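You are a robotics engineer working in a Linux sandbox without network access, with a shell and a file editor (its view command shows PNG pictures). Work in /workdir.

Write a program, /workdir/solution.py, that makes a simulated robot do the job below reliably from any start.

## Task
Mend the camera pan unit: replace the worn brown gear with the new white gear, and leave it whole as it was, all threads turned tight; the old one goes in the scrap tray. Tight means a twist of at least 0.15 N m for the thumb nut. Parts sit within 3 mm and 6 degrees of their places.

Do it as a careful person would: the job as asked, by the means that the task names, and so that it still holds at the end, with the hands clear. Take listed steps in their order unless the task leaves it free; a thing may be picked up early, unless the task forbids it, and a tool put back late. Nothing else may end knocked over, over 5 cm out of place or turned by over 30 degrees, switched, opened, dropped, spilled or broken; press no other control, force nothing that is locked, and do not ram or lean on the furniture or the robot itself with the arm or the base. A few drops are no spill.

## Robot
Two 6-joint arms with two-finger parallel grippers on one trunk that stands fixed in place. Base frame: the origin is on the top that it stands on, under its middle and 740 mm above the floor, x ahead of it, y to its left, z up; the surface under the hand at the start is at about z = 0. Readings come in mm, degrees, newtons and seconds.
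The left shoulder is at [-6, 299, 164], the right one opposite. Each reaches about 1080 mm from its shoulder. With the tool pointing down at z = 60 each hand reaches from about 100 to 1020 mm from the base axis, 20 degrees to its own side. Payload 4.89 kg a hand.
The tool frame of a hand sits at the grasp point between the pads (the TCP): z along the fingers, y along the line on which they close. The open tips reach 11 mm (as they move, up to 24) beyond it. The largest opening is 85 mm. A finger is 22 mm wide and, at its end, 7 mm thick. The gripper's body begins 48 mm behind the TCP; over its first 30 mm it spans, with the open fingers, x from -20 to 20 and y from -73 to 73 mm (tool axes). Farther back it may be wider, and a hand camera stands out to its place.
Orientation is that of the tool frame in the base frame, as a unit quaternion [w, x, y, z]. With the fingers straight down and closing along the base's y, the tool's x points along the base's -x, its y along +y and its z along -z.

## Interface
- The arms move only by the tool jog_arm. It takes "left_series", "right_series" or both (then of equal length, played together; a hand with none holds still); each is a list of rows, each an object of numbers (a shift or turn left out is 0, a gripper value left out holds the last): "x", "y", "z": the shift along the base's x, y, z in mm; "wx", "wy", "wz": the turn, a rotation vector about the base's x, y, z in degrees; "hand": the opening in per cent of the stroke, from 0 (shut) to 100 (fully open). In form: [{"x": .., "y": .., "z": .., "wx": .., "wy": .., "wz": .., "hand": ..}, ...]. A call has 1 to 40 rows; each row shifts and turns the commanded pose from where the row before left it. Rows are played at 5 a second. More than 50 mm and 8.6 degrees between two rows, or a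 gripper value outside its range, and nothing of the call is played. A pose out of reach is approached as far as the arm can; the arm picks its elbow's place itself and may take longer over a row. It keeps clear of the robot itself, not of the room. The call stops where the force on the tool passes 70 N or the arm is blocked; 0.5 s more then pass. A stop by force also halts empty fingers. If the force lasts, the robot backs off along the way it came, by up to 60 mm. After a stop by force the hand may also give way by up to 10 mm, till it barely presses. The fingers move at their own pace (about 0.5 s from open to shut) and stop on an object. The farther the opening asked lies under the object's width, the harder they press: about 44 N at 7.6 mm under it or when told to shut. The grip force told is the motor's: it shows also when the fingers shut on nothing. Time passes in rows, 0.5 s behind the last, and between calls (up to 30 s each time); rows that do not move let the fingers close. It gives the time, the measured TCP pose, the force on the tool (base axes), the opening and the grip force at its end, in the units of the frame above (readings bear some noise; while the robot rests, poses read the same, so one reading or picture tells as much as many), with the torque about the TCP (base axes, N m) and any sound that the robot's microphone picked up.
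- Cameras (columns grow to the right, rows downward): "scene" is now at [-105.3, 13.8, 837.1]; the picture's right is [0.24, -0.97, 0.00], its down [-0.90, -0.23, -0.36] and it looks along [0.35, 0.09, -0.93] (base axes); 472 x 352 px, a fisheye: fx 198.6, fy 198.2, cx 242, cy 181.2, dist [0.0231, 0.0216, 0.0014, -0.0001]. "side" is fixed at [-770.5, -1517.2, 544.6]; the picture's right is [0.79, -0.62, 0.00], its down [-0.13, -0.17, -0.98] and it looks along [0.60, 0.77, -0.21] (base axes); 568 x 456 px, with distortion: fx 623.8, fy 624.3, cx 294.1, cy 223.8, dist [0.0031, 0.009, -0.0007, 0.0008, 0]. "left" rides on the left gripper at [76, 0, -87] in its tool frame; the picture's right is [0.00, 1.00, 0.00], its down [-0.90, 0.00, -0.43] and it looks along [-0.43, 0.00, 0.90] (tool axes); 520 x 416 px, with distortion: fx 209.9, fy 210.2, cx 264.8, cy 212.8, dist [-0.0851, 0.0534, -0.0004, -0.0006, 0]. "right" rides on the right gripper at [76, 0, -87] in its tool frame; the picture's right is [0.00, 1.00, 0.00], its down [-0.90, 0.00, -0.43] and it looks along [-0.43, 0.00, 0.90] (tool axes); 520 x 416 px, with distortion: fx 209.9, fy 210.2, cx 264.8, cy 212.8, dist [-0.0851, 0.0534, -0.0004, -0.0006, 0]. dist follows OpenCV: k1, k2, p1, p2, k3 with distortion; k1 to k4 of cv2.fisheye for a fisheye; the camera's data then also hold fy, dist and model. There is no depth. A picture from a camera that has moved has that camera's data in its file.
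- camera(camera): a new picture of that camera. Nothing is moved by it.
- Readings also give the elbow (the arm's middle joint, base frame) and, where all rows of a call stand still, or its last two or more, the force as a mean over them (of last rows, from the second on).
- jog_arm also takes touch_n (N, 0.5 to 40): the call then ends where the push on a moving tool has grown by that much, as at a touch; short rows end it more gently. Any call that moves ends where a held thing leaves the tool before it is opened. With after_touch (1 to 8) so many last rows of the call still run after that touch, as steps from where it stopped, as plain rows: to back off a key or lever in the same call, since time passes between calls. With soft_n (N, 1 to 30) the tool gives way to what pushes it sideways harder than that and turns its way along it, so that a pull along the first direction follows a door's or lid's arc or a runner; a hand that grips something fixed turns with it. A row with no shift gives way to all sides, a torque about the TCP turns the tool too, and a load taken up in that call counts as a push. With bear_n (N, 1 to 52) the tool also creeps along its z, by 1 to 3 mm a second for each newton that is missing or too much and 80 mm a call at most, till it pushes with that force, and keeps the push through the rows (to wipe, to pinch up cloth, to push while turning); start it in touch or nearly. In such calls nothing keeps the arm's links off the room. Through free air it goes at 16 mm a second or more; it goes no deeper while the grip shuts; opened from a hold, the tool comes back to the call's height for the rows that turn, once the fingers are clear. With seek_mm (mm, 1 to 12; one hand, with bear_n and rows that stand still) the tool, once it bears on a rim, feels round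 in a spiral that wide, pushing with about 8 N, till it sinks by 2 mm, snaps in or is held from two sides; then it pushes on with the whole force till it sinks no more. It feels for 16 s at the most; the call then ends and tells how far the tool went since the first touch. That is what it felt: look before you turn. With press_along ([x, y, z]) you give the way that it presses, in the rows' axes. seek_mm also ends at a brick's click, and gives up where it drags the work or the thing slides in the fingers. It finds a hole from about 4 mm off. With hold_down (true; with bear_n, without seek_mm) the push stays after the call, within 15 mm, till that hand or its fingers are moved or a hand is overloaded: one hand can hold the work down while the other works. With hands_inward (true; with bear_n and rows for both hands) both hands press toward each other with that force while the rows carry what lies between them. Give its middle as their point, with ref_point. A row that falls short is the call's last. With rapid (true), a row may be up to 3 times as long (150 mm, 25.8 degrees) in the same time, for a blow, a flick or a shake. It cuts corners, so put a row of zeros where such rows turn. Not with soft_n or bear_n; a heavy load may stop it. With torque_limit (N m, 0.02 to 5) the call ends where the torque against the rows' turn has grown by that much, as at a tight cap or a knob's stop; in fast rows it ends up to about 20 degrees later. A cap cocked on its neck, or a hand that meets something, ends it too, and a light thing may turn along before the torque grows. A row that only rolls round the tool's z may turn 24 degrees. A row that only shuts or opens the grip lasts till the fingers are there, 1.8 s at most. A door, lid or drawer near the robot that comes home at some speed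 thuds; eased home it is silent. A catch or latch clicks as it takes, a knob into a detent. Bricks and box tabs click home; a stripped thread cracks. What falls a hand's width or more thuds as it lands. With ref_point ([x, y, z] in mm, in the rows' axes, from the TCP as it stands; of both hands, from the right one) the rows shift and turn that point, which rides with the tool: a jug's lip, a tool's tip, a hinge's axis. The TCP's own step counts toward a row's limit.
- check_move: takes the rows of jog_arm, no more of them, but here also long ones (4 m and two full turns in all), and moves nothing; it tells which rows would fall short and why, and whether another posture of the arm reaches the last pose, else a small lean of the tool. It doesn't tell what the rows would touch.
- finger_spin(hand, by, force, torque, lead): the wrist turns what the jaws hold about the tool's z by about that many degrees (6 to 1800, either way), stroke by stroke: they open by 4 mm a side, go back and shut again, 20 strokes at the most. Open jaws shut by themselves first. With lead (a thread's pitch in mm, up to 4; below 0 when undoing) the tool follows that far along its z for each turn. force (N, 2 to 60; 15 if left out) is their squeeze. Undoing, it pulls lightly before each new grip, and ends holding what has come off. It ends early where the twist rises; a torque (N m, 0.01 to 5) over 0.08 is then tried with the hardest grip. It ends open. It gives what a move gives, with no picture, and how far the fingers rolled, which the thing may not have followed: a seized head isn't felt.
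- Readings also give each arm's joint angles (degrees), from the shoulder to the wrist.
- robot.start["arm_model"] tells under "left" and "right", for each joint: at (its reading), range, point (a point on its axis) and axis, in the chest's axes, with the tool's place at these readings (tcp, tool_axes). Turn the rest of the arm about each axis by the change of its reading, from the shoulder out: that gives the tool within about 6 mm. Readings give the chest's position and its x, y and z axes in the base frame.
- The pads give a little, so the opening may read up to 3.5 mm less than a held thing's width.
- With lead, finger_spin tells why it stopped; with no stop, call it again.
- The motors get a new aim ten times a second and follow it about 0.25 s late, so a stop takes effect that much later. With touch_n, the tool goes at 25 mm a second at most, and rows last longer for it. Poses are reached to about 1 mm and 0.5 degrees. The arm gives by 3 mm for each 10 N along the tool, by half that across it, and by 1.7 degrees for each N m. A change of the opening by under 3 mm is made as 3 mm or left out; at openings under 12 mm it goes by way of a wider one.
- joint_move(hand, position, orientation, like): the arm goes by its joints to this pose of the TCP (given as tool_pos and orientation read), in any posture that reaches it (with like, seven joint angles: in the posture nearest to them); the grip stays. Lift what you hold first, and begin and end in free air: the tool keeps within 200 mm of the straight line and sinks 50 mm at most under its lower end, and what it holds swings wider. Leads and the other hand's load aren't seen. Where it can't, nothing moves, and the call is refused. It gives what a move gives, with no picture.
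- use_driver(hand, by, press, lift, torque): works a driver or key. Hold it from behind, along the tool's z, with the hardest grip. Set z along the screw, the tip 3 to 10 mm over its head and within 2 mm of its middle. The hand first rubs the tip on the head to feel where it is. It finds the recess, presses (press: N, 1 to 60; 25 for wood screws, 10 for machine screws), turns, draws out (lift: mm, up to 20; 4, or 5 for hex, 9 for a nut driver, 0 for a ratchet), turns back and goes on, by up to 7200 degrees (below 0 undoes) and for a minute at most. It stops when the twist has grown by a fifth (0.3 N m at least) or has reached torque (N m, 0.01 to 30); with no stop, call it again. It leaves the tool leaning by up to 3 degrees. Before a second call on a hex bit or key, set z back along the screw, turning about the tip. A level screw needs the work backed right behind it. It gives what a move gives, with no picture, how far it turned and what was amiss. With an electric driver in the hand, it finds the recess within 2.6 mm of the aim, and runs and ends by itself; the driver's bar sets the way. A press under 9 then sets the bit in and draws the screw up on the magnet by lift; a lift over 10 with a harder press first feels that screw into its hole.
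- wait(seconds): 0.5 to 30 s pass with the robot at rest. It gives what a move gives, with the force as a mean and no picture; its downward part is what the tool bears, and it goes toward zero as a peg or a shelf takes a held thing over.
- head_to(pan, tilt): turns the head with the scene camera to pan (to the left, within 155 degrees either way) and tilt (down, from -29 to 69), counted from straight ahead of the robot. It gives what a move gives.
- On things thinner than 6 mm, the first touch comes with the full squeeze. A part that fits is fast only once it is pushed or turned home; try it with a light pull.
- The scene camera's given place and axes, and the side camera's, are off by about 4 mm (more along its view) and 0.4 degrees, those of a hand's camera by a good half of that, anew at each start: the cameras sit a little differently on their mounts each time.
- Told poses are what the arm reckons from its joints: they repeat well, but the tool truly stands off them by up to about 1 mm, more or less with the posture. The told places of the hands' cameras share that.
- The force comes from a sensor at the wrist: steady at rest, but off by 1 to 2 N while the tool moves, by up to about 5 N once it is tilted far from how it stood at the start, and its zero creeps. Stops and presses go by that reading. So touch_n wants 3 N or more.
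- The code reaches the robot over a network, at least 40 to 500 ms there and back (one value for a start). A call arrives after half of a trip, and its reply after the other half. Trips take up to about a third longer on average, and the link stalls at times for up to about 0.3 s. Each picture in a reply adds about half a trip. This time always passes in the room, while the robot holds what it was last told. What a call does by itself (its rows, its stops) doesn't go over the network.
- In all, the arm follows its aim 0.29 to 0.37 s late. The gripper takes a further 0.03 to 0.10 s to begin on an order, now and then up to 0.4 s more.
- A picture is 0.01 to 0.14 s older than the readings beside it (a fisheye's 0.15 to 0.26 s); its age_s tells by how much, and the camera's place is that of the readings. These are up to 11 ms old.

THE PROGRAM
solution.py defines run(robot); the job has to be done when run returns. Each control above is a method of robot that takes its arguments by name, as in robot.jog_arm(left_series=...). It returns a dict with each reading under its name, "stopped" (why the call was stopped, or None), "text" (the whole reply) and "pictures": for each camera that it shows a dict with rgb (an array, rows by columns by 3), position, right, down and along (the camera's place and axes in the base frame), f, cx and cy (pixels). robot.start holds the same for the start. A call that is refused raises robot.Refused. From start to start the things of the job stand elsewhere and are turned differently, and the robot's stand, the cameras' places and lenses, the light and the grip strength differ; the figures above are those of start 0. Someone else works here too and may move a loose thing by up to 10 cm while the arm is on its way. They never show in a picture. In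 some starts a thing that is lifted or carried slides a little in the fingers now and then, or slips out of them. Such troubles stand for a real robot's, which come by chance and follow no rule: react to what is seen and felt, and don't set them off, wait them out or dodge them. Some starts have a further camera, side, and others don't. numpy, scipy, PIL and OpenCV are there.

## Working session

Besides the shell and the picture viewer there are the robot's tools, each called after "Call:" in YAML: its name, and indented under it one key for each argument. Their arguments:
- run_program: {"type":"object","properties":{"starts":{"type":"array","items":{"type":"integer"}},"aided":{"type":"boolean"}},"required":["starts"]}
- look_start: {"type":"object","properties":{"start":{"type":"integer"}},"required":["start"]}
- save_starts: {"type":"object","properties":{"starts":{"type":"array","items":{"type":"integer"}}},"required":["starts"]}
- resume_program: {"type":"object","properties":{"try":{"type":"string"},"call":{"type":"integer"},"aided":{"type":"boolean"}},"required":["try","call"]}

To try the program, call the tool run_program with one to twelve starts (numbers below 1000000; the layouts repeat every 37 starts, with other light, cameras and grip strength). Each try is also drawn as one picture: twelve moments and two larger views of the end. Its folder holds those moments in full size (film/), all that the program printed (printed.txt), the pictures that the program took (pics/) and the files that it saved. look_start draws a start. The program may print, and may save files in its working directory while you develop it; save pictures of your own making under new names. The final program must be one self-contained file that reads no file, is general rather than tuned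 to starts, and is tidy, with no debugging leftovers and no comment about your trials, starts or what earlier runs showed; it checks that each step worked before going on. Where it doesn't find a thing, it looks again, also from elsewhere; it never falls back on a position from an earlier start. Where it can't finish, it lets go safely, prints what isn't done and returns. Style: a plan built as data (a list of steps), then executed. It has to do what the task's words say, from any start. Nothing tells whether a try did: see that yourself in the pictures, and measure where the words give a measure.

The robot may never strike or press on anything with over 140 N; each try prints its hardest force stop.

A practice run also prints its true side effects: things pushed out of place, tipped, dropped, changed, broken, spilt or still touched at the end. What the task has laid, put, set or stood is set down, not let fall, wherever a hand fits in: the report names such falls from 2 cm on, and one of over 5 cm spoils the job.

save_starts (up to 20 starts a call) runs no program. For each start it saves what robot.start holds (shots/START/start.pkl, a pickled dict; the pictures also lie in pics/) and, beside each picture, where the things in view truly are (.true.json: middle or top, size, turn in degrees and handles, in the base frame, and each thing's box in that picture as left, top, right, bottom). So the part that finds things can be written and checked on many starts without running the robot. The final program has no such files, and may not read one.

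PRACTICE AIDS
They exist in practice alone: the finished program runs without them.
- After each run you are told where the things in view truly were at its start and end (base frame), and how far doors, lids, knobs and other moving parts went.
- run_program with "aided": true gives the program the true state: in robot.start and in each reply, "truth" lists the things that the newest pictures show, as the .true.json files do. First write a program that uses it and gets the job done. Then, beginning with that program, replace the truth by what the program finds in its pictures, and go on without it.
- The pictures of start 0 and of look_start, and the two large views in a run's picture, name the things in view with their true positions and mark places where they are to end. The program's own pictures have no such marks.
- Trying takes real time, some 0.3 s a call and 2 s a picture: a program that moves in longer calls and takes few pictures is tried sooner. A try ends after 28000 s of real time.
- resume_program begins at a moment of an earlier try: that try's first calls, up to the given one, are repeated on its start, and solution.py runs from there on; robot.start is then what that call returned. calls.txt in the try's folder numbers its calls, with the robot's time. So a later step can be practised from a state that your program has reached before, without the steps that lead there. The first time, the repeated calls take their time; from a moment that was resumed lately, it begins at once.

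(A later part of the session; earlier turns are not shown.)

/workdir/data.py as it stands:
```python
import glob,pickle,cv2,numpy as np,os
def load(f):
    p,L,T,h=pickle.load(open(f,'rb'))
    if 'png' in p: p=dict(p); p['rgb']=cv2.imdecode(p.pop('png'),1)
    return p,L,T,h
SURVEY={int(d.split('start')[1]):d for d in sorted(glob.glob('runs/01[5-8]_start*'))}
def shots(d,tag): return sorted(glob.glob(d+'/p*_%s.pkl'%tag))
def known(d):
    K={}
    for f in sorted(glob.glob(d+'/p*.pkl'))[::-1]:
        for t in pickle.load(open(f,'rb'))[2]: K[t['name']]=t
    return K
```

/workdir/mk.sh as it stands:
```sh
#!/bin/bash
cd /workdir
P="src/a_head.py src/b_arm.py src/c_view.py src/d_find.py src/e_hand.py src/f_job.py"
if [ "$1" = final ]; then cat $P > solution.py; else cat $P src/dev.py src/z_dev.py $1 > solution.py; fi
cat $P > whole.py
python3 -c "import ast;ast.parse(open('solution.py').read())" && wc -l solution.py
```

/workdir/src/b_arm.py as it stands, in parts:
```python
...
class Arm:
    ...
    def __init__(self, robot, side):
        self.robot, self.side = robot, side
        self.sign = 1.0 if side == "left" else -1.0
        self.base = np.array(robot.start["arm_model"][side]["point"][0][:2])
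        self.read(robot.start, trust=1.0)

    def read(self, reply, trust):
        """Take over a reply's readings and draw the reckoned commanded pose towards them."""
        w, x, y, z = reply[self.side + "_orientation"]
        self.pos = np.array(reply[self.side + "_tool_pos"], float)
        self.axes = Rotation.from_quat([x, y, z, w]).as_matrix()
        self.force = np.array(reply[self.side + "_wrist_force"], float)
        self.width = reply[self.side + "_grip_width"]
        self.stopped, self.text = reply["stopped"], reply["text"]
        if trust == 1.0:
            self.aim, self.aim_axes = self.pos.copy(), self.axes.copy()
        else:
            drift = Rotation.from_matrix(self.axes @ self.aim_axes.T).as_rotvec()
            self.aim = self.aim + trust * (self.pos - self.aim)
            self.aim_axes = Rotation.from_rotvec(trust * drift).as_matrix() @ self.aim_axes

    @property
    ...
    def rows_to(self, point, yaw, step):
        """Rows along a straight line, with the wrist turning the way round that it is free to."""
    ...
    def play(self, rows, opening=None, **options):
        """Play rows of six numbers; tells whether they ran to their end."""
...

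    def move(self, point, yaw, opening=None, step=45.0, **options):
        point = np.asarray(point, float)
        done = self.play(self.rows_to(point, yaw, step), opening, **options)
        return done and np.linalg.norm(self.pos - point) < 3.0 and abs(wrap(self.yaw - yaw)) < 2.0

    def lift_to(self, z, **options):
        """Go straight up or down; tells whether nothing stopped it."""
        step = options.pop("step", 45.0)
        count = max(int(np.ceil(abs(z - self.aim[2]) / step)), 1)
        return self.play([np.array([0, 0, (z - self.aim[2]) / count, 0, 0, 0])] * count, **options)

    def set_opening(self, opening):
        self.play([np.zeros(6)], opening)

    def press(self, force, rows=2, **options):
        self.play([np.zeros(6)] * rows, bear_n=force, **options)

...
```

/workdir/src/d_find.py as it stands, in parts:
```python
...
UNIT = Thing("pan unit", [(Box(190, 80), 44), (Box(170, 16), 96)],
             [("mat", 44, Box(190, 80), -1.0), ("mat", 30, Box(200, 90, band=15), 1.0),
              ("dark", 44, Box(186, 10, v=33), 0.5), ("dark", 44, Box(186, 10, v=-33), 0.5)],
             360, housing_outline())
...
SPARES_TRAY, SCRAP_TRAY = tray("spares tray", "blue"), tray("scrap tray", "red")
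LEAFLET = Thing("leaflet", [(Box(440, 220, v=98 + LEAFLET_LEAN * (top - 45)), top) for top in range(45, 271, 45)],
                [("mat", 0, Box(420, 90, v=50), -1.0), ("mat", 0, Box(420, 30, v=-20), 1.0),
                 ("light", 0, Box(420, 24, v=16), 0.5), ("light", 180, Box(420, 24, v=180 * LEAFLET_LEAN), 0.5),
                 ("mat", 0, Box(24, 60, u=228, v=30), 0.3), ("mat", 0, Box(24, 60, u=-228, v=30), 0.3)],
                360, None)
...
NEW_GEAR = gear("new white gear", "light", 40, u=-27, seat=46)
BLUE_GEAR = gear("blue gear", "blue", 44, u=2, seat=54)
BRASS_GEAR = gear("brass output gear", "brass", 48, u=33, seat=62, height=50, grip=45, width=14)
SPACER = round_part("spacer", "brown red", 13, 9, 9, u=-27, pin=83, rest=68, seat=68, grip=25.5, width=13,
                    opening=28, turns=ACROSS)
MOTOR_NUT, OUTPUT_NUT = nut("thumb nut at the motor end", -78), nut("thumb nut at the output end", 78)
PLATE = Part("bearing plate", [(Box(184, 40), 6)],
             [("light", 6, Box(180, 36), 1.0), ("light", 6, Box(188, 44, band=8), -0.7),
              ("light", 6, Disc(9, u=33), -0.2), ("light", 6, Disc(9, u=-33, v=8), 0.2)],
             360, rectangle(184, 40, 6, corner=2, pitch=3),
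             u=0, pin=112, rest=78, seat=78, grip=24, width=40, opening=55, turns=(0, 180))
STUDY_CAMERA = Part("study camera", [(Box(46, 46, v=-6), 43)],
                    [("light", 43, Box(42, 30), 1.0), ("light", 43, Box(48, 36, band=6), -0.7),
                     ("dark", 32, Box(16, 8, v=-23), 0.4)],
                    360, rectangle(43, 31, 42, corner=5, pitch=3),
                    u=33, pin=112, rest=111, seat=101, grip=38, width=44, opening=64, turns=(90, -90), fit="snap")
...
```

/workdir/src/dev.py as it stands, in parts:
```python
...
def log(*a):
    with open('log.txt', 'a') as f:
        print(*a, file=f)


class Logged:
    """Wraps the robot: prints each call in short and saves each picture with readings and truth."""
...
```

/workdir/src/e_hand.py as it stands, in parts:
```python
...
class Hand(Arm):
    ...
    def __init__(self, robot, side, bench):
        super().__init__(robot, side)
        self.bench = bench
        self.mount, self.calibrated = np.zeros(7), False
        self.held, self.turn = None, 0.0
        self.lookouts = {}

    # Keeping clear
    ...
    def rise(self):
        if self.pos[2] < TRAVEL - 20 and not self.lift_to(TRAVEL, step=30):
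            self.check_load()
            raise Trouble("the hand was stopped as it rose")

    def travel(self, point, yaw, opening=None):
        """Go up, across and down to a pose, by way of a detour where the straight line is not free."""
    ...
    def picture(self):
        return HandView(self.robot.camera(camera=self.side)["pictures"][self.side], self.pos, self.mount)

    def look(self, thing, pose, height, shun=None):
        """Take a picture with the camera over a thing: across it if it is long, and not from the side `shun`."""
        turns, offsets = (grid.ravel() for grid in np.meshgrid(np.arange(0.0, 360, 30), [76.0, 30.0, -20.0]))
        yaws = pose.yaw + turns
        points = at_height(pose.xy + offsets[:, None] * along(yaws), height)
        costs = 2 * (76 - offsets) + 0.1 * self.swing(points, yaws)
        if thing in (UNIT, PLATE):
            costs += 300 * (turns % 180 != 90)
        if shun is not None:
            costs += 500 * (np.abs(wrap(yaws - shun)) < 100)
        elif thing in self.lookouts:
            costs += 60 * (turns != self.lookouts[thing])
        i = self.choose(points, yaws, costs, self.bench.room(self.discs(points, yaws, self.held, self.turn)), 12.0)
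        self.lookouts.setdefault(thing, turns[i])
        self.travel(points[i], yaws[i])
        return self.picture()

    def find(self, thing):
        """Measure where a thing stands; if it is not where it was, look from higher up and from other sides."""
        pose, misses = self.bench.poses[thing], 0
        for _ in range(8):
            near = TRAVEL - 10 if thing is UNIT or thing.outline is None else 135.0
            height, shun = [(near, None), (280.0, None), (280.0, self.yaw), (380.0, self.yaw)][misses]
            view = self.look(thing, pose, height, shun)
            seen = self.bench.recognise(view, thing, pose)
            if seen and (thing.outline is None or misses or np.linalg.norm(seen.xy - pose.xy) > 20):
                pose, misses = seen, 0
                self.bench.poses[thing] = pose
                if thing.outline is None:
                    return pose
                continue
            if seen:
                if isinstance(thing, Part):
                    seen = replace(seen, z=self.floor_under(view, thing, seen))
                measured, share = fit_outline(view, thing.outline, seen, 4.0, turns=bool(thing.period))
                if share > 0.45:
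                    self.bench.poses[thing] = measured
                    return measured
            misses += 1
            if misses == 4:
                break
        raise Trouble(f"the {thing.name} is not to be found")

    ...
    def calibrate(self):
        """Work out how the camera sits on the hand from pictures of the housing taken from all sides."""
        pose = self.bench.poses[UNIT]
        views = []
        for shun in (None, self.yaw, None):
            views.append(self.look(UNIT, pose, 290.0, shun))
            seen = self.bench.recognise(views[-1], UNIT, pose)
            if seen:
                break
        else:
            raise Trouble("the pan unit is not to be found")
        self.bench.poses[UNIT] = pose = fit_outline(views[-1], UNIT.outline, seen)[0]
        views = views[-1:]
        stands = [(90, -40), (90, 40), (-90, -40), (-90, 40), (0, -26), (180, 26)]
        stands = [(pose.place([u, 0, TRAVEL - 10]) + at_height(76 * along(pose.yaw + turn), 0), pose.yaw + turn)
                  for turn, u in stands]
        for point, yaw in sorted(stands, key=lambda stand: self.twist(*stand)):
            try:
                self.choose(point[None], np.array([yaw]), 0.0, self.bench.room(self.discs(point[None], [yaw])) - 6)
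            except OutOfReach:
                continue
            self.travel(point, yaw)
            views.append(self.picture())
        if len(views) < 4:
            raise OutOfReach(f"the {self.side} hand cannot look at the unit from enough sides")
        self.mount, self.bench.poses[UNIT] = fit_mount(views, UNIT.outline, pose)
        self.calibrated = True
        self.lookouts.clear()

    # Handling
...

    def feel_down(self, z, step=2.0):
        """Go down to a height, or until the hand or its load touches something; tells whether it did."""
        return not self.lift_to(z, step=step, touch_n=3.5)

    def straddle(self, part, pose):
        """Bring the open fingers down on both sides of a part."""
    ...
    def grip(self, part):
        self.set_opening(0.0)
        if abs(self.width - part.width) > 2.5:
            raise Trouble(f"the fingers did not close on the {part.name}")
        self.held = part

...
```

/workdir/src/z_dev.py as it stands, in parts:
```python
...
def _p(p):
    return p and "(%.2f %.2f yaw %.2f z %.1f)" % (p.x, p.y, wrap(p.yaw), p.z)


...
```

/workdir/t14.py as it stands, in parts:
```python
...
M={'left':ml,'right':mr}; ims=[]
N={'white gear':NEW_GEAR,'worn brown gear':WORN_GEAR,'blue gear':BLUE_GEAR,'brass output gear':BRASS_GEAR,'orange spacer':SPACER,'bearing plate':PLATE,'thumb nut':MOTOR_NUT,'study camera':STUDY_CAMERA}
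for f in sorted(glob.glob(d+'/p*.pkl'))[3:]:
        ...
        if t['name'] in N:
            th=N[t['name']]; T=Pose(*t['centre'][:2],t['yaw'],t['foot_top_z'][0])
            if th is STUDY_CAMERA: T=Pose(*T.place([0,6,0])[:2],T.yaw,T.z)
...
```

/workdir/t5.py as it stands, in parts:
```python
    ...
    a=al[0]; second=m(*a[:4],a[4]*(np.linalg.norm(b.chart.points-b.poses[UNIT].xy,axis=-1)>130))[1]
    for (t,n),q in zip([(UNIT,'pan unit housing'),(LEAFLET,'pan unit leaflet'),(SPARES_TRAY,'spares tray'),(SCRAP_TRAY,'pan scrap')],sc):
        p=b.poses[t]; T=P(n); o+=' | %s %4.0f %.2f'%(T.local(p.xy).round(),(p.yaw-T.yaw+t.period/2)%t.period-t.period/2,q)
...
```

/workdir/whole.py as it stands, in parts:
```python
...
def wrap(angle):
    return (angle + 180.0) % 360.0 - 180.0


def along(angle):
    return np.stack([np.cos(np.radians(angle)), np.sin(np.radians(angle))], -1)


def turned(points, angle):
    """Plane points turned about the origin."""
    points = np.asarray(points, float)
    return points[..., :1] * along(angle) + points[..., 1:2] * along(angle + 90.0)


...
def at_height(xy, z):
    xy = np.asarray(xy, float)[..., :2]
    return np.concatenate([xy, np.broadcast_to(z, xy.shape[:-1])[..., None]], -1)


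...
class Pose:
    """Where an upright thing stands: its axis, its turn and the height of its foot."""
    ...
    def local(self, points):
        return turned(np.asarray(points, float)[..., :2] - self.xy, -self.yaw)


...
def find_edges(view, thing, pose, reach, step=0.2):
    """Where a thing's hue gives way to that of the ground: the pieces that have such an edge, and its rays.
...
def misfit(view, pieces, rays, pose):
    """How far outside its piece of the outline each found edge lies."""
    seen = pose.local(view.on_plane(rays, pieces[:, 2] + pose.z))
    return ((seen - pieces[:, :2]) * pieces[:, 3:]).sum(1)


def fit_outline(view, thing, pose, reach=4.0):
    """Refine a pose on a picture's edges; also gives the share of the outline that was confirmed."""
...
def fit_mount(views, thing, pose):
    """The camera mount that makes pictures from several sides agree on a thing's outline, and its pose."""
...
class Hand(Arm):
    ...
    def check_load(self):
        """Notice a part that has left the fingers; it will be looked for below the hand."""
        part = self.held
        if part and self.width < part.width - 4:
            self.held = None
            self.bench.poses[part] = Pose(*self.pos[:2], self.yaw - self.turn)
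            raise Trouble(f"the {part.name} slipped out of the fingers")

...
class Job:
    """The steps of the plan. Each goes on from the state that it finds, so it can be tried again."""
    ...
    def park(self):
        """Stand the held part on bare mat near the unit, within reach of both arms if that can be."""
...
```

View /workdir/v/a.png

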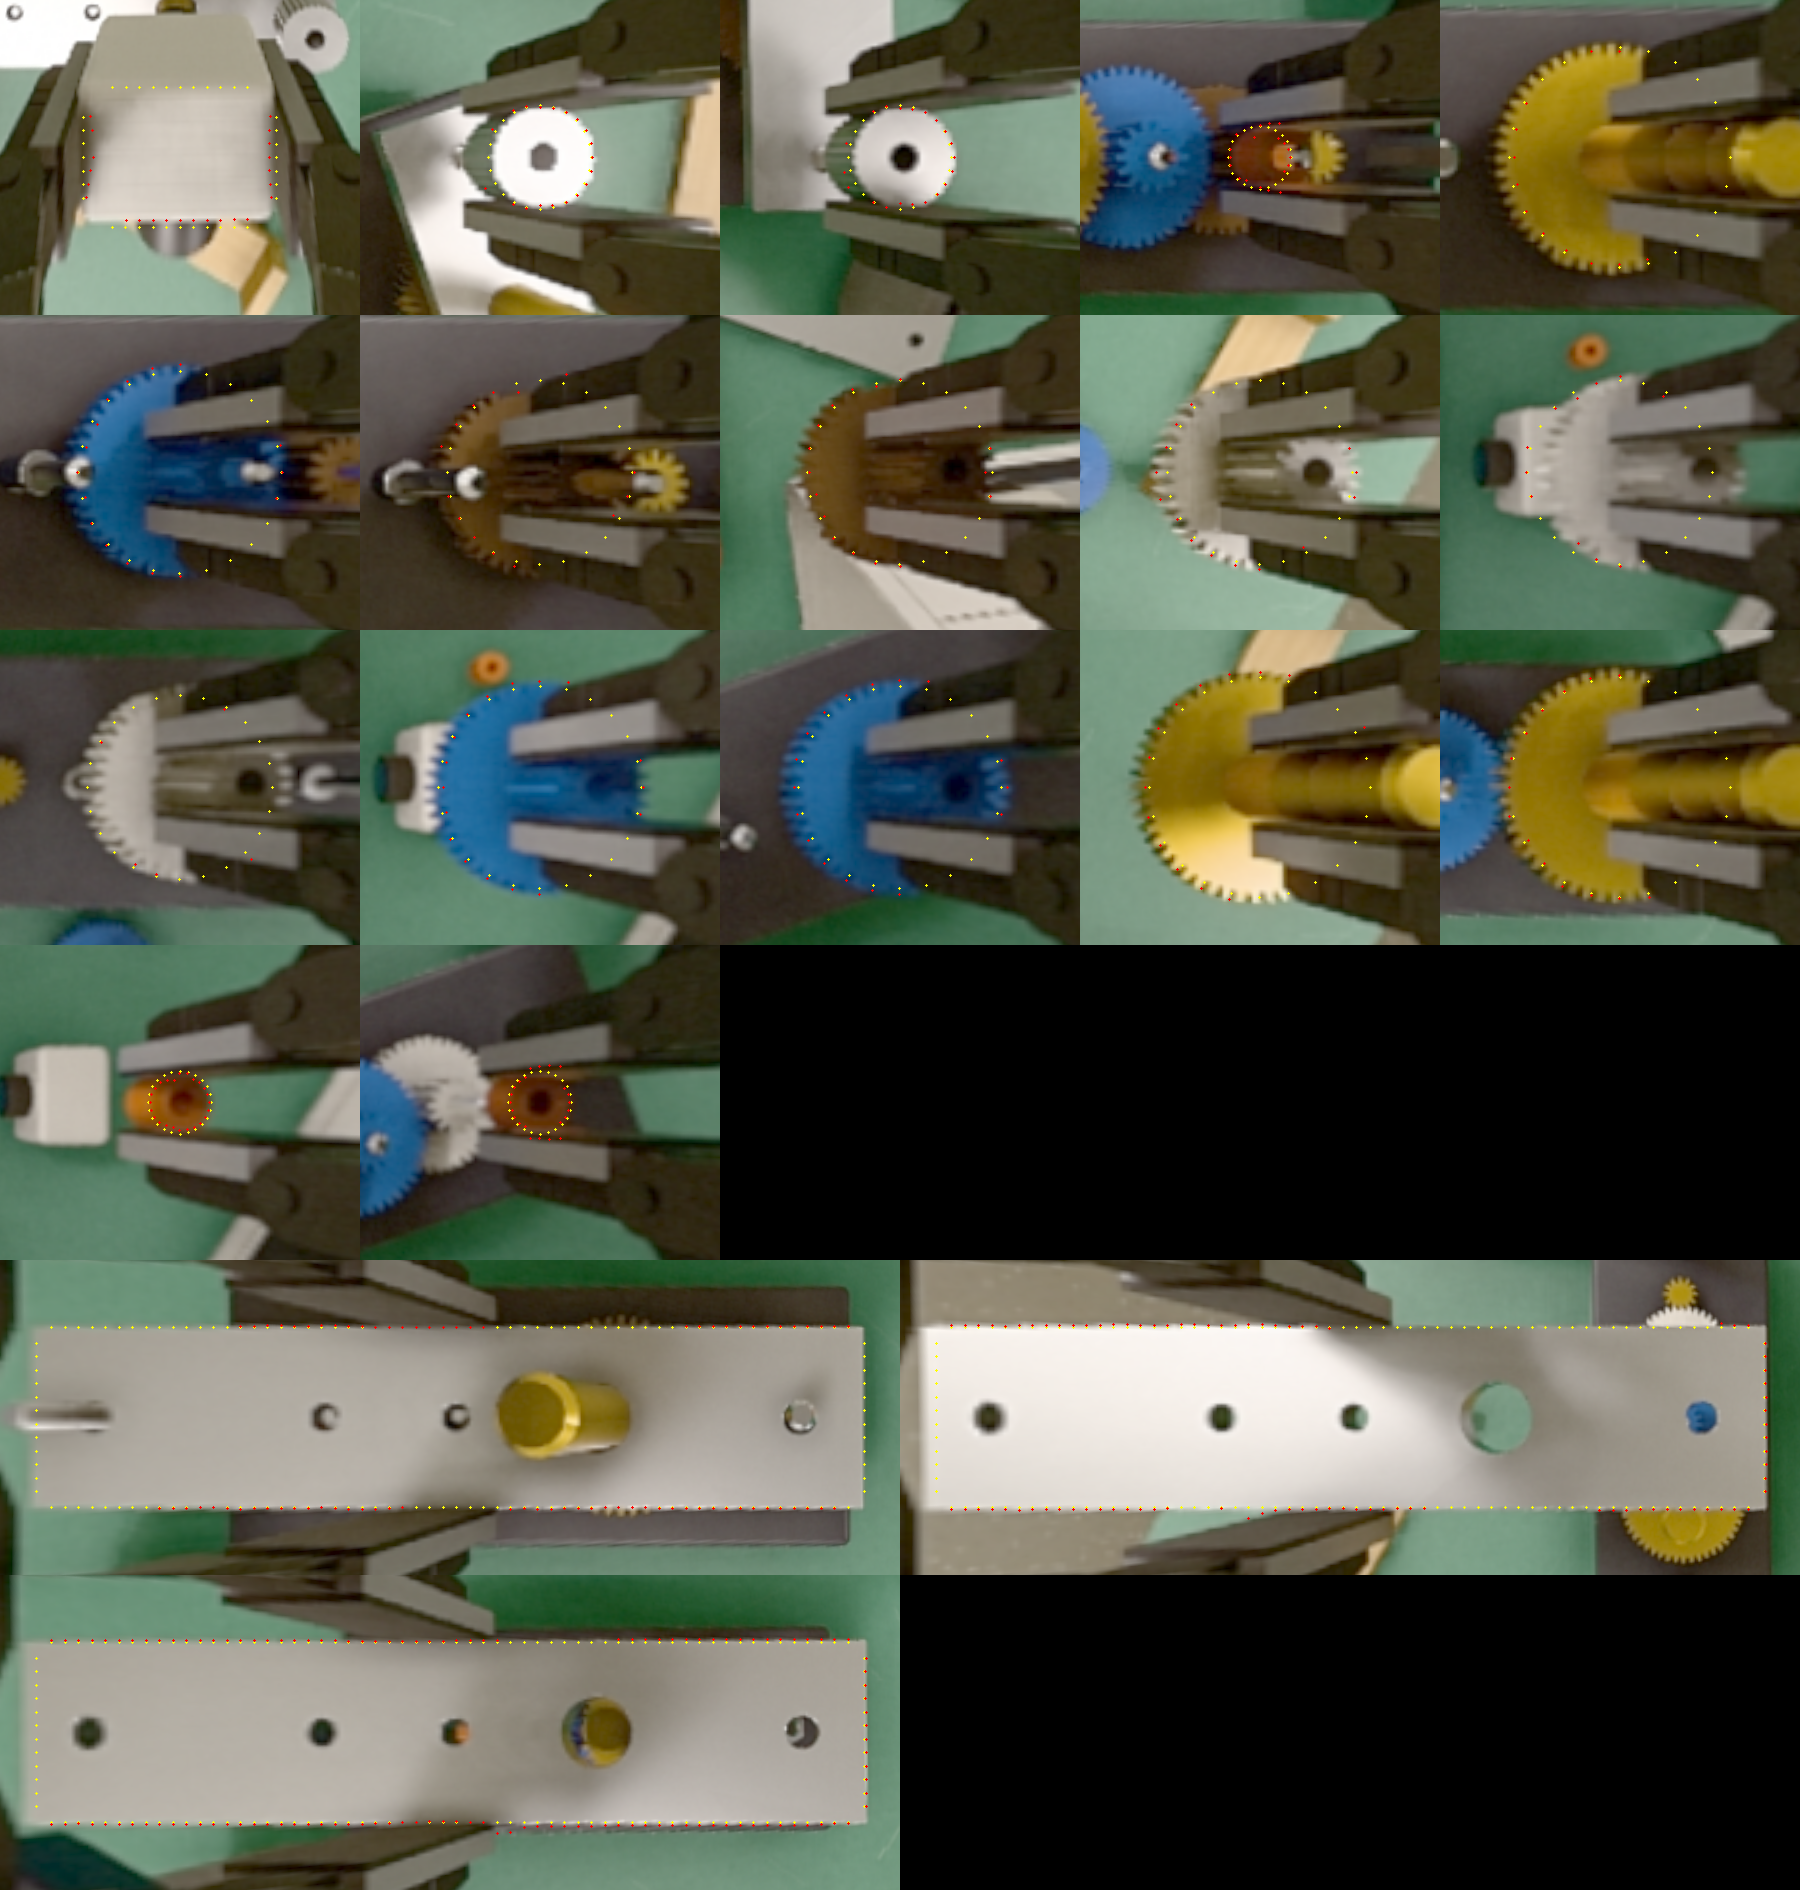

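```bash
cd /workdir && python3 - <<'E'
s=open('src/b_arm.py').read()
a=s.index('    def move(self'); b=s.index('    def lift_to')
new='''    def move(self, point, yaw, opening=None, step=45.0, within=2.0, **options):
        """Go to a pose and correct what is left of the way; tells whether the tool got there."""
        for _ in range(4):
            if not self.play(self.rows_to(np.asarray(point, float), yaw, step), opening, **options):
                return False
            left = max(np.linalg.norm(self.pos - point), 1.5 * abs(wrap(self.yaw - yaw)))
            if left < within:
                break
            self.rebase(0.6)
        return left < 3.0

'''
s=s[:a]+new+s[b:]
s=s.replace('''        if trust == 1.0:
            self.aim, self.aim_axes = self.pos.copy(), self.axes.copy()
        else:
            drift = Rotation.from_matrix(self.axes @ self.aim_axes.T).as_rotvec()
            self.aim = self.aim + trust * (self.pos - self.aim)
            self.aim_axes = Rotation.from_rotvec(trust * drift).as_matrix() @ self.aim_axes
''','''        self.rebase(trust)

    def rebase(self, trust):
        """Draw the reckoned commanded pose, from which all rows count, towards the measured one."""
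        drift = Rotation.from_matrix(self.axes @ self.aim_axes.T).as_rotvec()
        self.aim = self.aim + trust * (self.pos - self.aim)
        self.aim_axes = Rotation.from_rotvec(trust * drift).as_matrix() @ self.aim_axes
''').replace('''        """Take over a reply's readings and draw the reckoned commanded pose towards them."""
''','').replace('''        self.read(robot.start, trust=1.0)
''','''        self.aim, self.aim_axes = np.zeros(3), np.eye(3)
        self.read(robot.start, trust=1.0)
''')
open('src/b_arm.py','w').write(s)

s=open('src/e_hand.py').read()
s=s.replace("        self.lookouts = {}\n","").replace('''        elif thing in self.lookouts:
            costs += 60 * (turns != self.lookouts[thing])
''','').replace("        self.lookouts.setdefault(thing, turns[i])\n","").replace("        self.lookouts.clear()\n","")
s=s.replace("fit_outline(view, thing.outline, seen, 4.0, turns=bool(thing.period))","fit_outline(view, thing, seen)").replace("fit_outline(views[-1], UNIT.outline, seen)","fit_outline(views[-1], UNIT, seen, 6.0)").replace("fit_mount(views, UNIT.outline, pose)","fit_mount(views, UNIT, pose)")
s=s.replace('''    def feel_down(self''','''    def plate_shift(self):
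        """How far ahead of the TCP the middle of the held plate is, measured on its end under the camera."""
        view, centred = self.picture(), Pose(*self.pos[:2], self.yaw, self.pos[2] - PLATE.grip)
        end = replace(PLATE, outline=PLATE.outline[PLATE.outline[:, 3] < -0.5])
        beyond = misfit(view, *find_edges(view, end, centred, 9.0), centred)
        return -np.median(beyond) if len(beyond) > 3 else 0.0

    def feel_down(self''')
open('src/e_hand.py','w').write(s)
E
python3 - <<'E'
import pickle,glob
f=glob.glob('/workdir/shots/*/start.pkl')[:1]; print(f)
s=pickle.load(open(f[0],'rb')); print(s['arm_model']['left']['point'][0],s['arm_model']['right']['point'][0])
E
cat > src/x_plate.py <<'E'


def resumed(robot):
    robot = Logged(robot)
    if "arm_model" not in robot.start:
        robot.start = dict(robot.start, arm_model={"left": {"point": [[60, 420]]}, "right": {"point": [[60, -420]]}})
    job = Job(robot); b = job.bench
    L, R = job.hands
    R.mount = np.array([-2.6, 0.8, -4.0, -0.24, -0.29, 0.32, -0.3]); L.mount = np.array([2.26, 0.12, -5.85, 0.40, 0.26, -0.01, -0.12])
    L.calibrated = R.calibrated = True
    b.bare = np.full(b.chart.points.shape[:2], 100.0) * (np.abs(b.chart.points - [260, -60]).max(-1) < 200)
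    b.seated = {NEW_GEAR, BLUE_GEAR, BRASS_GEAR, SPACER}
    b.poses.update({UNIT: Pose(165.2, -80.5, -59.75), LEAFLET: Pose(382, 3, -93), SPARES_TRAY: Pose(189, 235, -129), SCRAP_TRAY: Pose(349, -318, -90),
                    STUDY_CAMERA: Pose(259, -20, -60), MOTOR_NUT: Pose(*NUTS[0]), OUTPUT_NUT: Pose(*NUTS[1])})
    job.hand = R
    return robot, job, b, R


def plate_truth(robot, h):
    t = robot.known["bearing plate"]
    u = robot.known["pan unit housing"]
    log("     T plate", t["centre"], t["yaw"], "tilt", t["tilt"], t["foot_top_z"], "unit", u["centre"], u["yaw"])
    return t


def run(robot):
    robot, job, b, h = resumed(robot)
    h.held, h.turn = PLATE, 180.0
    offs = [(0, 0, 0), (1.2, 0, 0), (0, 1.2, 0), (0, 0, 0.8), (-1.2, -1, -0.6), (2, 0, 0), (0, -2, 0), (0, 0, -1.5)]
    for off in offs:
        for mode in ("soft", "touch"):
            log("==== trial", off, mode)
            h.find(UNIT)
            seat = b.seat(PLATE); yaw = seat.yaw + 180
            h.travel(at_height(seat.xy, 144), yaw)
            shift = h.plate_shift(); t = plate_truth(robot, h)
            log("     shift %.2f" % shift)
            xy = seat.xy - shift * along(yaw) + turned(off[:2], seat.yaw)
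            h.move(at_height(xy, 140), yaw + off[2], within=0.5)
            for k in range(5):
                h.lift_to(99, step=1.0, touch_n=3.5 if mode == "soft" else 5.0)
                log("     at", seat.local(h.pos).round(2), "yaw %.2f z %.1f" % (wrap(h.yaw - yaw), h.pos[2]))
                if h.pos[2] < 103.5 or h.width < 30: break
                if mode == "soft":
                    h.press(4, rows=10, soft_n=1)
                    log("     at", seat.local(h.pos).round(2), "yaw %.2f z %.1f" % (wrap(h.yaw - yaw), h.pos[2]), "tilt", h.axes[:2, 2].round(3))
                    if h.pos[2] < 103.5 or h.width < 30: break
            h.picture(); t = plate_truth(robot, h)
            if h.pos[2] < 116 or h.width < 30:
                h.set_opening(55); h.lift_to(130); h.picture(); t = plate_truth(robot, h)
                if t["foot_top_z"][0] < 50: return
                h.move(at_height(seat.xy, 130), yaw)
                h.move(at_height(seat.xy, np.mean(t["foot_top_z"]) + 21), yaw, step=4, touch_n=5)
                h.set_opening(0)
                h.lift_to(142, step=3)
            else:
                h.lift_to(146, step=3)
                if t["tilt"] > 1:
                    job.park(); h.find(PLATE); h.straddle(PLATE, b.poses[PLATE]); h.grip(PLATE); del b.poses[PLATE]
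                    if h.turn != 180: log("turn", h.turn)
            h.rise()
E
python3 - <<'E'
import sys; sys.path.insert(0,'/workdir')
from data import *
import glob
for n in (409,423,432,440,449,539):
    for t in load(glob.glob('/workdir/runs/020_start0/p%03d_*'%n)[0])[2]:
        if 'nut' in t['name'] or 'camera' in t['name']: print(n,t)
E
```

```text
['/workdir/shots/3/start.pkl']
[60.0, 420.0, 0.0] [60.0, -420.0, 0.0]
409 {'name': 'thumb nut', 'centre': [260.0, 100.0, 9.0], 'size': [22.0, 22.0, 18.0], 'yaw': 59.0, 'tilt': 0, 'foot_top_z': [0.0, 18.0]}
409 {'name': 'study camera', 'centre': [255.0, -23.0, 22.0], 'size': [44.0, 44.0, 43.0], 'yaw': -59.0, 'tilt': 0, 'foot_top_z': [0.0, 43.0]}
423 {'name': 'thumb nut', 'centre': [260.0, 100.0, 9.0], 'size': [22.0, 22.0, 18.0], 'yaw': 59.0, 'tilt': 0, 'foot_top_z': [0.0, 18.0]}
423 {'name': 'study camera', 'centre': [255.0, -23.0, 22.0], 'size': [44.0, 44.0, 43.0], 'yaw': -59.0, 'tilt': 0, 'foot_top_z': [0.0, 43.0]}
432 {'name': 'thumb nut', 'centre': [260.0, 100.0, 9.0], 'size': [22.0, 22.0, 18.0], 'yaw': 59.0, 'tilt': 0, 'foot_top_z': [0.0, 18.0]}
432 {'name': 'thumb nut', 'centre': [180.0, 80.0, 9.0], 'size': [22.0, 22.0, 18.0], 'yaw': -20.0, 'tilt': 0, 'foot_top_z': [0.0, 18.0]}
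432 {'name': 'study camera', 'centre': [255.0, -23.0, 22.0], 'size': [44.0, 44.0, 43.0], 'yaw': -59.0, 'tilt': 0, 'foot_top_z': [0.0, 43.0]}
440 {'name': 'thumb nut', 'centre': [260.0, 100.0, 9.0], 'size': [22.0, 22.0, 18.0], 'yaw': 59.0, 'tilt': 0, 'foot_top_z': [0.0, 18.0]}
440 {'name': 'thumb nut', 'centre': [180.0, 80.0, 9.0], 'size': [22.0, 22.0, 18.0], 'yaw': -20.0, 'tilt': 0, 'foot_top_z': [0.0, 18.0]}
440 {'name': 'study camera', 'centre': [255.0, -23.0, 22.0], 'size': [44.0, 44.0, 43.0], 'yaw': -59.0, 'tilt': 0, 'foot_top_z': [0.0, 43.0]}
449 {'name': 'thumb nut', 'centre': [260.0, 100.0, 9.0], 'size': [22.0, 22.0, 18.0], 'yaw': 59.0, 'tilt': 0, 'foot_top_z': [0.0, 18.0]}
449 {'name': 'thumb nut', 'centre': [180.0, 80.0, 9.0], 'size': [22.0, 22.0, 18.0], 'yaw': -20.0, 'tilt': 0, 'foot_top_z': [0.0, 18.0]}
449 {'name': 'study camera', 'centre': [255.0, -23.0, 22.0], 'size': [44.0, 44.0, 43.0], 'yaw': -59.0, 'tilt': 0, 'foot_top_z': [0.0, 43.0]}
539 {'name': 'thumb nut', 'centre': [260.0, 100.0, 9.0], 'size': [22.0, 22.0, 18.0], 'yaw': 59.0, 'tilt': 0, 'foot_top_z': [0.0, 18.0]}
539 {'name': 'thumb nut', 'centre': [180.0, 80.0, 9.0], 'size': [22.0, 22.0, 18.0], 'yaw': -20.0, 'tilt': 0, 'foot_top_z': [0.0, 18.0]}
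539 {'name': 'study camera', 'centre': [255.0, -23.0, 22.0], 'size': [44.0, 44.0, 43.0], 'yaw': -59.0, 'tilt': 0, 'foot_top_z': [0.0, 43.0]}
```

```bash
cd /workdir && sed -i '1a NUTS = [(180, 80), (260, 100)]' src/x_plate.py && ./mk.sh src/x_plate.py
```

```text
1256 solution.py
```

Call:
resume_program:
  try: "020_start0"
  call: 416
  aided: true

```text
start 0: the program crashed; ended at 1019 s after 22 calls; force stops 0; side effects: none; picture: runs/021_start0/film.png
truly, at the start (base frame, mm): pan unit housing middle [167.0, -79.0, 48.0], turned -59.0 degrees; white gear middle [189.0, 235.0, 15.0], turned -129.0 degrees; blue gear middle [168.0, -81.0, 65.0], turned -59.0 degrees; brass output gear middle [184.0, -108.0, 87.0], turned -59.0 degrees; bearing plate middle [167.0, -79.0, 81.0], turned -59.0 degrees; thumb nut middle [128.0, -12.0, 92.0], turned -59.0 degrees; study camera middle [179.0, -111.0, 123.0], turned -59.0 degrees; worn brown gear middle [153.0, -56.0, 57.0], turned -59.0 degrees; pan scrap top [349.0, -318.0, 4.0], turned -90.0 degrees; pan unit leaflet middle [482.0, -2.0, 133.0], turned -93.0 degrees; scrap tray middle [349.0, -318.0, 9.0], turned -90.0 degrees
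truly, at the end (base frame, mm): pan unit housing middle [165.0, -81.0, 48.0], turned -60.0 degrees; white gear middle [152.0, -57.0, 57.0], turned 127.0 degrees; blue gear middle [166.0, -82.0, 65.0], turned -81.0 degrees; brass output gear middle [182.0, -109.0, 87.0], turned -60.0 degrees; bearing plate middle [165.0, -81.0, 81.0], turned -60.0 degrees; thumb nut middle [260.0, 100.0, 9.0], turned 59.0 degrees; thumb nut middle [180.0, 80.0, 9.0], turned -20.0 degrees; study camera middle [255.0, -23.0, 22.0], turned -59.0 degrees; worn brown gear middle [350.0, -317.0, 15.0], turned -141.0 degrees; pan scrap top [349.0, -318.0, 4.0], turned -90.0 degrees; plate rest middle [45.0, -190.0, 9.0], turned -90.0 degrees; scrap tray middle [349.0, -318.0, 9.0], turned -90.0 degrees; pan unit leaflet middle [482.0, -2.0, 133.0], turned -93.0 degrees; spares tray middle [189.0, 235.0, 9.0], turned -129.0 degrees
Traceback (most recent call last):
  File "solution.py", line 1228, in run
    h.find(UNIT)
    ~~~~~~^^^^^^
  File "solution.py", line 1157, in g
    r = f(self, *a, **k)
  File "solution.py", line 730, in find
    view = self.look(thing, pose, height, shun)
  File "solution.py", line 721, in look
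    self.travel(points[i], yaws[i])
    ~~~~~~~~~~~^^^^^^^^^^^^^^^^^^^^
  File "solution.py", line 698, in travel
    self.check_load()
    ~~~~~~~~~~~~~~~^^
  File "solution.py", line 795, in check_load
    raise Trouble(f"the {part.name} slipped out of the fingers")
<run_path>.Trouble: the bearing plate slipped out of the fingers
```

```bash
cd /workdir; cut -c1-230 runs/021_start0/log.txt
```

```text
==== trial (0, 0, 0) soft
  #2 985s jog_ r [230.6, -41.8, 174.6] yaw 30.3 F[-1.1, 1.3, -0.2] M[-0.19, -0.18, -0.02] w40.0  
  #3 picture right find-pan unit
     match (165.20 -80.50 yaw -59.75 z 0.0) score 0.67
     match (165.20 -80.50 yaw -61.75 z 0.0) score 0.65
     outline (165.17 -80.22 yaw -59.72 z 0.0) share 0.78
   > find pan unit (165.17 -80.22 yaw -59.72 z 0.0)
     T pan unit housing [165.0, -81.0, 48.0] -60.0 0 [0.0, 96.0]
  #4 989s jog_ r [166.4, -79.5, 185.0] yaw 119.9 F[-0.7, 0.6, 0.3] M[-0.07, -0.1, 0.01] w40.0  
  #5 990s jog_ r [165.7, -80.3, 143.9] yaw 120.4 F[-1.2, 0.3, 0.1] M[-0.07, -0.19, -0.01] w40.0  
  #6 picture right find-pan unit
     T plate [166.0, -81.0, 123.0] -60.0 tilt 0 [120.0, 127.0] unit [165.0, -81.0, 48.0] -60.0
     shift -1.03
  #7 992s jog_ r [166.0, -79.0, 140.0] yaw 120.4 F[-0.1, -0.1, 0.2] M[-0.01, 0.01, -0.02] w40.0  
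  #8 993s jog_ r [164.9, -78.9, 140.3] yaw 119.9 F[-0.7, 0.7, -1.4] M[-0.11, -0.09, 0.01] w40.0  
  #9 994s jog_ r [164.9, -78.8, 139.8] yaw 120.4 F[-0.3, -0.3, -1.3] M[0.03, -0.05, 0.01] w40.0  
  #10 995s jog_ r [164.6, -80.1, 139.9] yaw 120.4 F[-0.5, 0.4, -2.0] M[-0.06, -0.08, -0.01] w40.0  
  #11 1004s jog_ r [164.4, -79.7, 101.4] yaw 120.4 F[-1.1, 0.6, 1.0] M[-0.02, -0.14, 0.0] w40.0 {'touch_n': 3.5} stopped in row 40 (right hand): TOUCH
     at [-0.84 -0.4 ] yaw 0.13 z 101.4
  #12 picture right find-pan unit
     T plate [165.0, -81.0, 81.0] -60.0 tilt 0 [77.0, 84.0] unit [165.0, -81.0, 48.0] -60.0
  #13 1005s jog_ r [164.4, -79.7, 101.4] yaw 120.4 F[-1.2, 1.1, 1.0] M[-0.18, -0.16, 0.01] w55.4  
  #14 1006s jog_ r [164.4, -79.7, 129.7] yaw 120.4 F[-1.5, 0.5, 0.4] M[-0.1, -0.19, 0.0] w55.4  
  #15 picture right find-pan unit
     T plate [165.0, -81.0, 81.0] -60.0 tilt 0 [78.0, 84.0] unit [165.0, -81.0, 48.0] -60.0
  #16 1008s jog_ r [165.3, -79.9, 129.4] yaw 120.4 F[-0.8, 0.2, 0.3] M[-0.06, -0.11, -0.01] w55.4  
  #17 1010s jog_ r [165.0, -80.2, 102.2] yaw 120.4 F[-0.4, 0.7, 1.1] M[-0.11, -0.06, 0.0] w55.4 {'touch_n': 5} 
  #18 1012s jog_ r [165.0, -80.2, 102.2] yaw 120.1 F[-0.3, 0.3, 0.9] M[-0.05, -0.01, 0.01] w40.0  
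  #19 1013s jog_ r [165.1, -80.0, 116.5] yaw 120.1 F[-1.1, 0.0, 1.2] M[0.0, -0.14, -0.01] w0.0  stopped in row 6 (right hand): the held thing left the tool
  #20 1015s jog_ r [164.9, -80.2, 185.2] yaw 120.2 F[-0.5, 1.0, 0.3] M[-0.16, -0.08, -0.03] w0.0  
==== trial (0, 0, 0) touch
  #22 1018s jog_ r [100.0, -119.5, 174.4] yaw -149.9 F[-0.8, 1.1, 0.7] M[-0.17, -0.12, 0.0] w0.0  
  !! find pan unit Trouble('the bearing plate slipped out of the fingers')
```

```bash
cd /workdir && cat src/x_plate.py | sed -n '1,/^def run/p' | head -n -1 > src/x_base.py && cat src/x_base.py > src/x_lift.py && cat >> src/x_lift.py <<'E'
def run(robot):
    robot, job, b, h = resumed(robot)
    h.held, h.turn = PLATE, 180.0
    seat = b.seat(PLATE); yaw = seat.yaw + 180
    h.travel(at_height(seat.xy, 144), yaw)
    h.move(at_height(seat.xy - h.plate_shift() * along(yaw), 140), yaw, within=0.5)
    h.lift_to(99, step=1.0, touch_n=3.5)
    h.set_opening(55); h.held = None
    for k in range(24):
        z = (101.5, 93)[k % 2]
        h.move(at_height(seat.xy, z), yaw, step=4, touch_n=5)
        h.set_opening(0)
        z0 = h.pos[2]; F = []
        for i in range(5):
            ok = h.lift_to(z0 + 5 * (i + 1), step=2.5); F.append(round(float(h.force[2]), 1))
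            if not ok: break
        h.picture(); t = robot.known["bearing plate"]
        log("=== lift", k, "grip %.1f" % (z0 - 78), "lifted %.1f" % (h.pos[2] - z0), F, h.stopped, "now grip %.1f" % (h.pos[2] - np.mean(t["foot_top_z"]) + 3), t["centre"], t["tilt"])
        if ok:
            h.lift_to(z0 - 2, step=2, touch_n=4)
            log("=== down %.1f" % (h.pos[2] - z0), h.width)
        h.set_opening(55)
E
./mk.sh src/x_lift.py
```

```text
1242 solution.py
```

Call:
resume_program:
  try: "020_start0"
  call: 416
  aided: true

```text
start 0: the program crashed; ended at 988 s after 3 calls; force stops 0; side effects: none; picture: runs/022_start0/film.png
truly, at the start (base frame, mm): pan unit housing middle [167.0, -79.0, 48.0], turned -59.0 degrees; white gear middle [189.0, 235.0, 15.0], turned -129.0 degrees; blue gear middle [168.0, -81.0, 65.0], turned -59.0 degrees; brass output gear middle [184.0, -108.0, 87.0], turned -59.0 degrees; bearing plate middle [167.0, -79.0, 81.0], turned -59.0 degrees; thumb nut middle [128.0, -12.0, 92.0], turned -59.0 degrees; study camera middle [179.0, -111.0, 123.0], turned -59.0 degrees; worn brown gear middle [153.0, -56.0, 57.0], turned -59.0 degrees; pan scrap top [349.0, -318.0, 4.0], turned -90.0 degrees; pan unit leaflet middle [482.0, -2.0, 133.0], turned -93.0 degrees; scrap tray middle [349.0, -318.0, 9.0], turned -90.0 degrees
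truly, at the end (base frame, mm): pan unit housing middle [165.0, -81.0, 48.0], turned -60.0 degrees; white gear middle [152.0, -57.0, 57.0], turned 127.0 degrees; blue gear middle [166.0, -82.0, 65.0], turned -81.0 degrees; brass output gear middle [182.0, -109.0, 87.0], turned -60.0 degrees; bearing plate middle [287.0, -211.0, 3.0], turned -119.0 degrees; thumb nut middle [260.0, 100.0, 9.0], turned 59.0 degrees; thumb nut middle [180.0, 80.0, 9.0], turned -20.0 degrees; study camera middle [255.0, -23.0, 22.0], turned -59.0 degrees; worn brown gear middle [351.0, -318.0, 15.0], turned -141.0 degrees; pan scrap top [351.0, -319.0, 4.0], turned -91.0 degrees; plate rest middle [45.0, -190.0, 9.0], turned -90.0 degrees; pan unit leaflet middle [482.0, -2.0, 133.0], turned -93.0 degrees; scrap tray middle [351.0, -319.0, 9.0], turned -91.0 degrees; spares tray middle [189.0, 235.0, 9.0], turned -129.0 degrees
Traceback (most recent call last):
  File "solution.py", line 1225, in run
    h.travel(at_height(seat.xy, 144), yaw)
    ~~~~~~~~^^^^^^^^^^^^^^^^^^^^^^^^^^^^^^
  File "solution.py", line 698, in travel
    self.check_load()
    ~~~~~~~~~~~~~~~^^
  File "solution.py", line 795, in check_load
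    raise Trouble(f"the {part.name} slipped out of the fingers")
<run_path>.Trouble: the bearing plate slipped out of the fingers
```

```bash
cd /workdir; grep "^===" runs/022_start0/log.txt | cut -c1-200
```

```text
(no output)
```

```bash
cd /workdir && cut -c1-230 runs/022_start0/log.txt; grep -n -B8 -A3 "left the tool" runs/020_start0/log.txt | cut -c1-220 | head -16
```

```text
  #1 984s jog_ r [280.0, -199.7, 184.4] yaw 60.4 F[-1.2, 1.2, 0.5] M[-0.17, -0.16, 0.0] w0.0  
  #2 986s jog_ r [164.7, -80.3, 184.9] yaw 120.1 F[-0.7, 1.0, 1.6] M[-0.13, -0.12, 0.01] w0.0  
  #3 988s jog_ r [165.5, -80.8, 143.9] yaw 120.1 F[-0.6, -0.2, 1.0] M[0.01, -0.08, -0.02] w0.0  
454-     outline (262.53 40.12 yaw -89.84 z 0.0) share 0.46
455-   > find spacer (262.53 40.12 yaw -89.84 z 0.0)
456-     T orange spacer [260.0, 41.0, 4.0] -90.0 0 [0.0, 9.0]
457-  #349 871s jog_ r [297.0, -24.5, 184.6] yaw -59.9 F[-0.4, 0.6, 0.0] M[-0.09, -0.06, -0.02] w30.2  
458-  #350 873s jog_ r [262.5, 40.5, 184.4] yaw -89.6 F[-0.5, 1.0, 0.8] M[-0.15, -0.1, -0.01] w27.4  
459-  #351 874s jog_ r [262.2, 39.7, 41.6] yaw -89.6 F[0.0, 1.1, 0.2] M[-0.2, -0.02, -0.01] w27.4  
460-  #352 876s jog_ r [262.2, 39.8, 25.5] yaw -89.6 F[-0.6, 0.7, 0.6] M[-0.09, -0.11, 0.01] w27.4 {'touch_n': 5.0} 
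461-  #353 878s jog_ r [262.2, 39.8, 25.4] yaw -90.1 F[-0.6, 0.3, 0.6] M[-0.05, -0.11, 0.0] w13.0  
462:  #354 879s jog_ r [262.2, 39.5, 123.7] yaw -90.1 F[-0.4, 1.4, -0.5] M[-0.19, -0.03, -0.04] w0.0  stopped in row 4 (right hand): the held thing left the tool
463-  !! take spacer Trouble('the spacer slipped out of the fingers')
464-  !! put_on spacer Trouble('the spacer slipped out of the fingers')
465-== recover 
--
554-     outline (164.90 -81.44 yaw -59.93 z 0.0) share 0.52
555-   > find pan unit (164.90 -81.44 yaw -59.93 z 0.0)
556-     T pan unit housing [165.0, -81.0, 48.0] -60.0 0 [0.0, 96.0]
```

```bash
cd /workdir && tail -5 runs/022_start0/calls.txt; sed -n 412,420p runs/021_start0/calls.txt; sed -n 412,420p runs/020_start0/calls.txt; ls runs/022_start0 runs/022_start0/film; cat runs/022_start0/printed.txt | head
```

```text
415 980.7 s jog_arm
416 982.5 s jog_arm
417 983.5 s jog_arm
418 986.5 s jog_arm
419 987.5 s jog_arm
412 975.6 s jog_arm
413 977.2 s jog_arm
414 978.8 s jog_arm
415 980.7 s jog_arm
416 982.8 s jog_arm
417 982.9 s check_move
418 984.9 s jog_arm
419 985.1 s camera
420 989.4 s jog_arm
412 975.6 s jog_arm
413 977.2 s jog_arm
414 978.8 s jog_arm
415 980.7 s jog_arm
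416 982.8 s jog_arm
417 982.9 s check_move
418 988.0 s jog_arm
419 988.2 s camera
420 989.1 s check_move
runs/022_start0:
calls.txt
film
film.png
log.txt
printed.txt
solution.py

runs/022_start0/film:
00_981s.png
01_981s.png
02_981s.png
03_981s.png
04_981s.png
05_981s.png
06_988s.png
07_988s.png
08_988s.png
09_988s.png
10_988s.png
11_988s.png
Traceback (most recent call last):
  File "solution.py", line 1225, in run
    h.travel(at_height(seat.xy, 144), yaw)
    ~~~~~~~~^^^^^^^^^^^^^^^^^^^^^^^^^^^^^^
  File "solution.py", line 698, in travel
    self.check_load()
```

View /workdir/runs/022_start0/film.png

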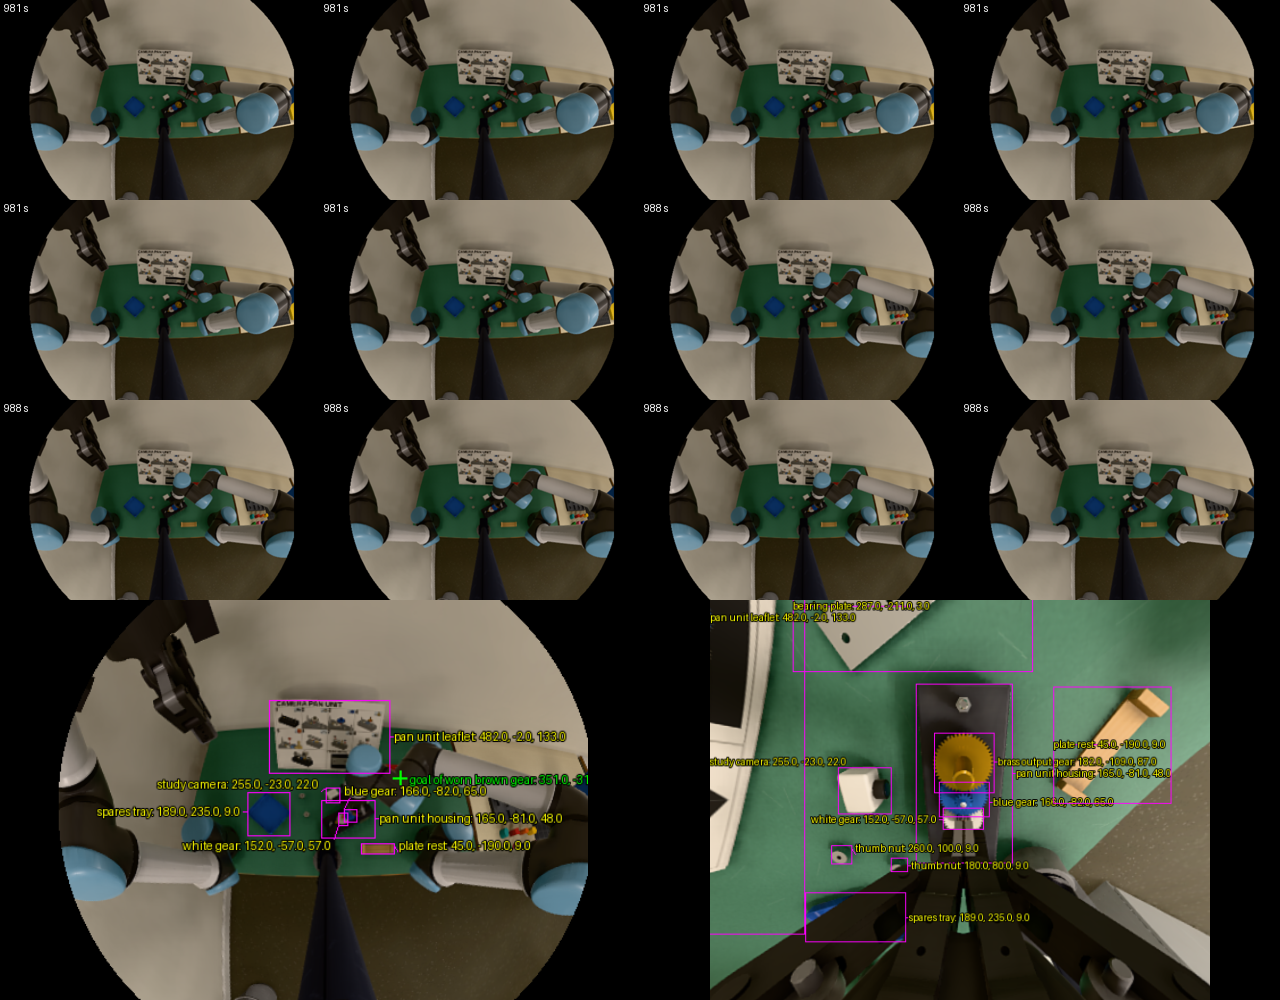

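```bash
cd /workdir && python3 - <<'E'
s=open('src/x_lift.py').read()
s=s.replace('''    h.held, h.turn = PLATE, 180.0
    seat = b.seat(PLATE); yaw = seat.yaw + 180
    h.travel(at_height(seat.xy, 144), yaw)
''','''    seat = b.seat(PLATE); yaw = seat.yaw + 180
    h.held, h.turn = PLATE, 180.0
    for k in range(5):
        try:
            h.check_load()
            h.travel(at_height(seat.xy, 144), yaw); break
        except Trouble:
            h.set_opening(55); h.find(PLATE); h.straddle(PLATE, b.poses[PLATE]); h.grip(PLATE); del b.poses[PLATE]; yaw = seat.yaw + h.turn
''')
open('src/x_lift.py','w').write(s)
E
./mk.sh src/x_lift.py
```

```text
1247 solution.py
```

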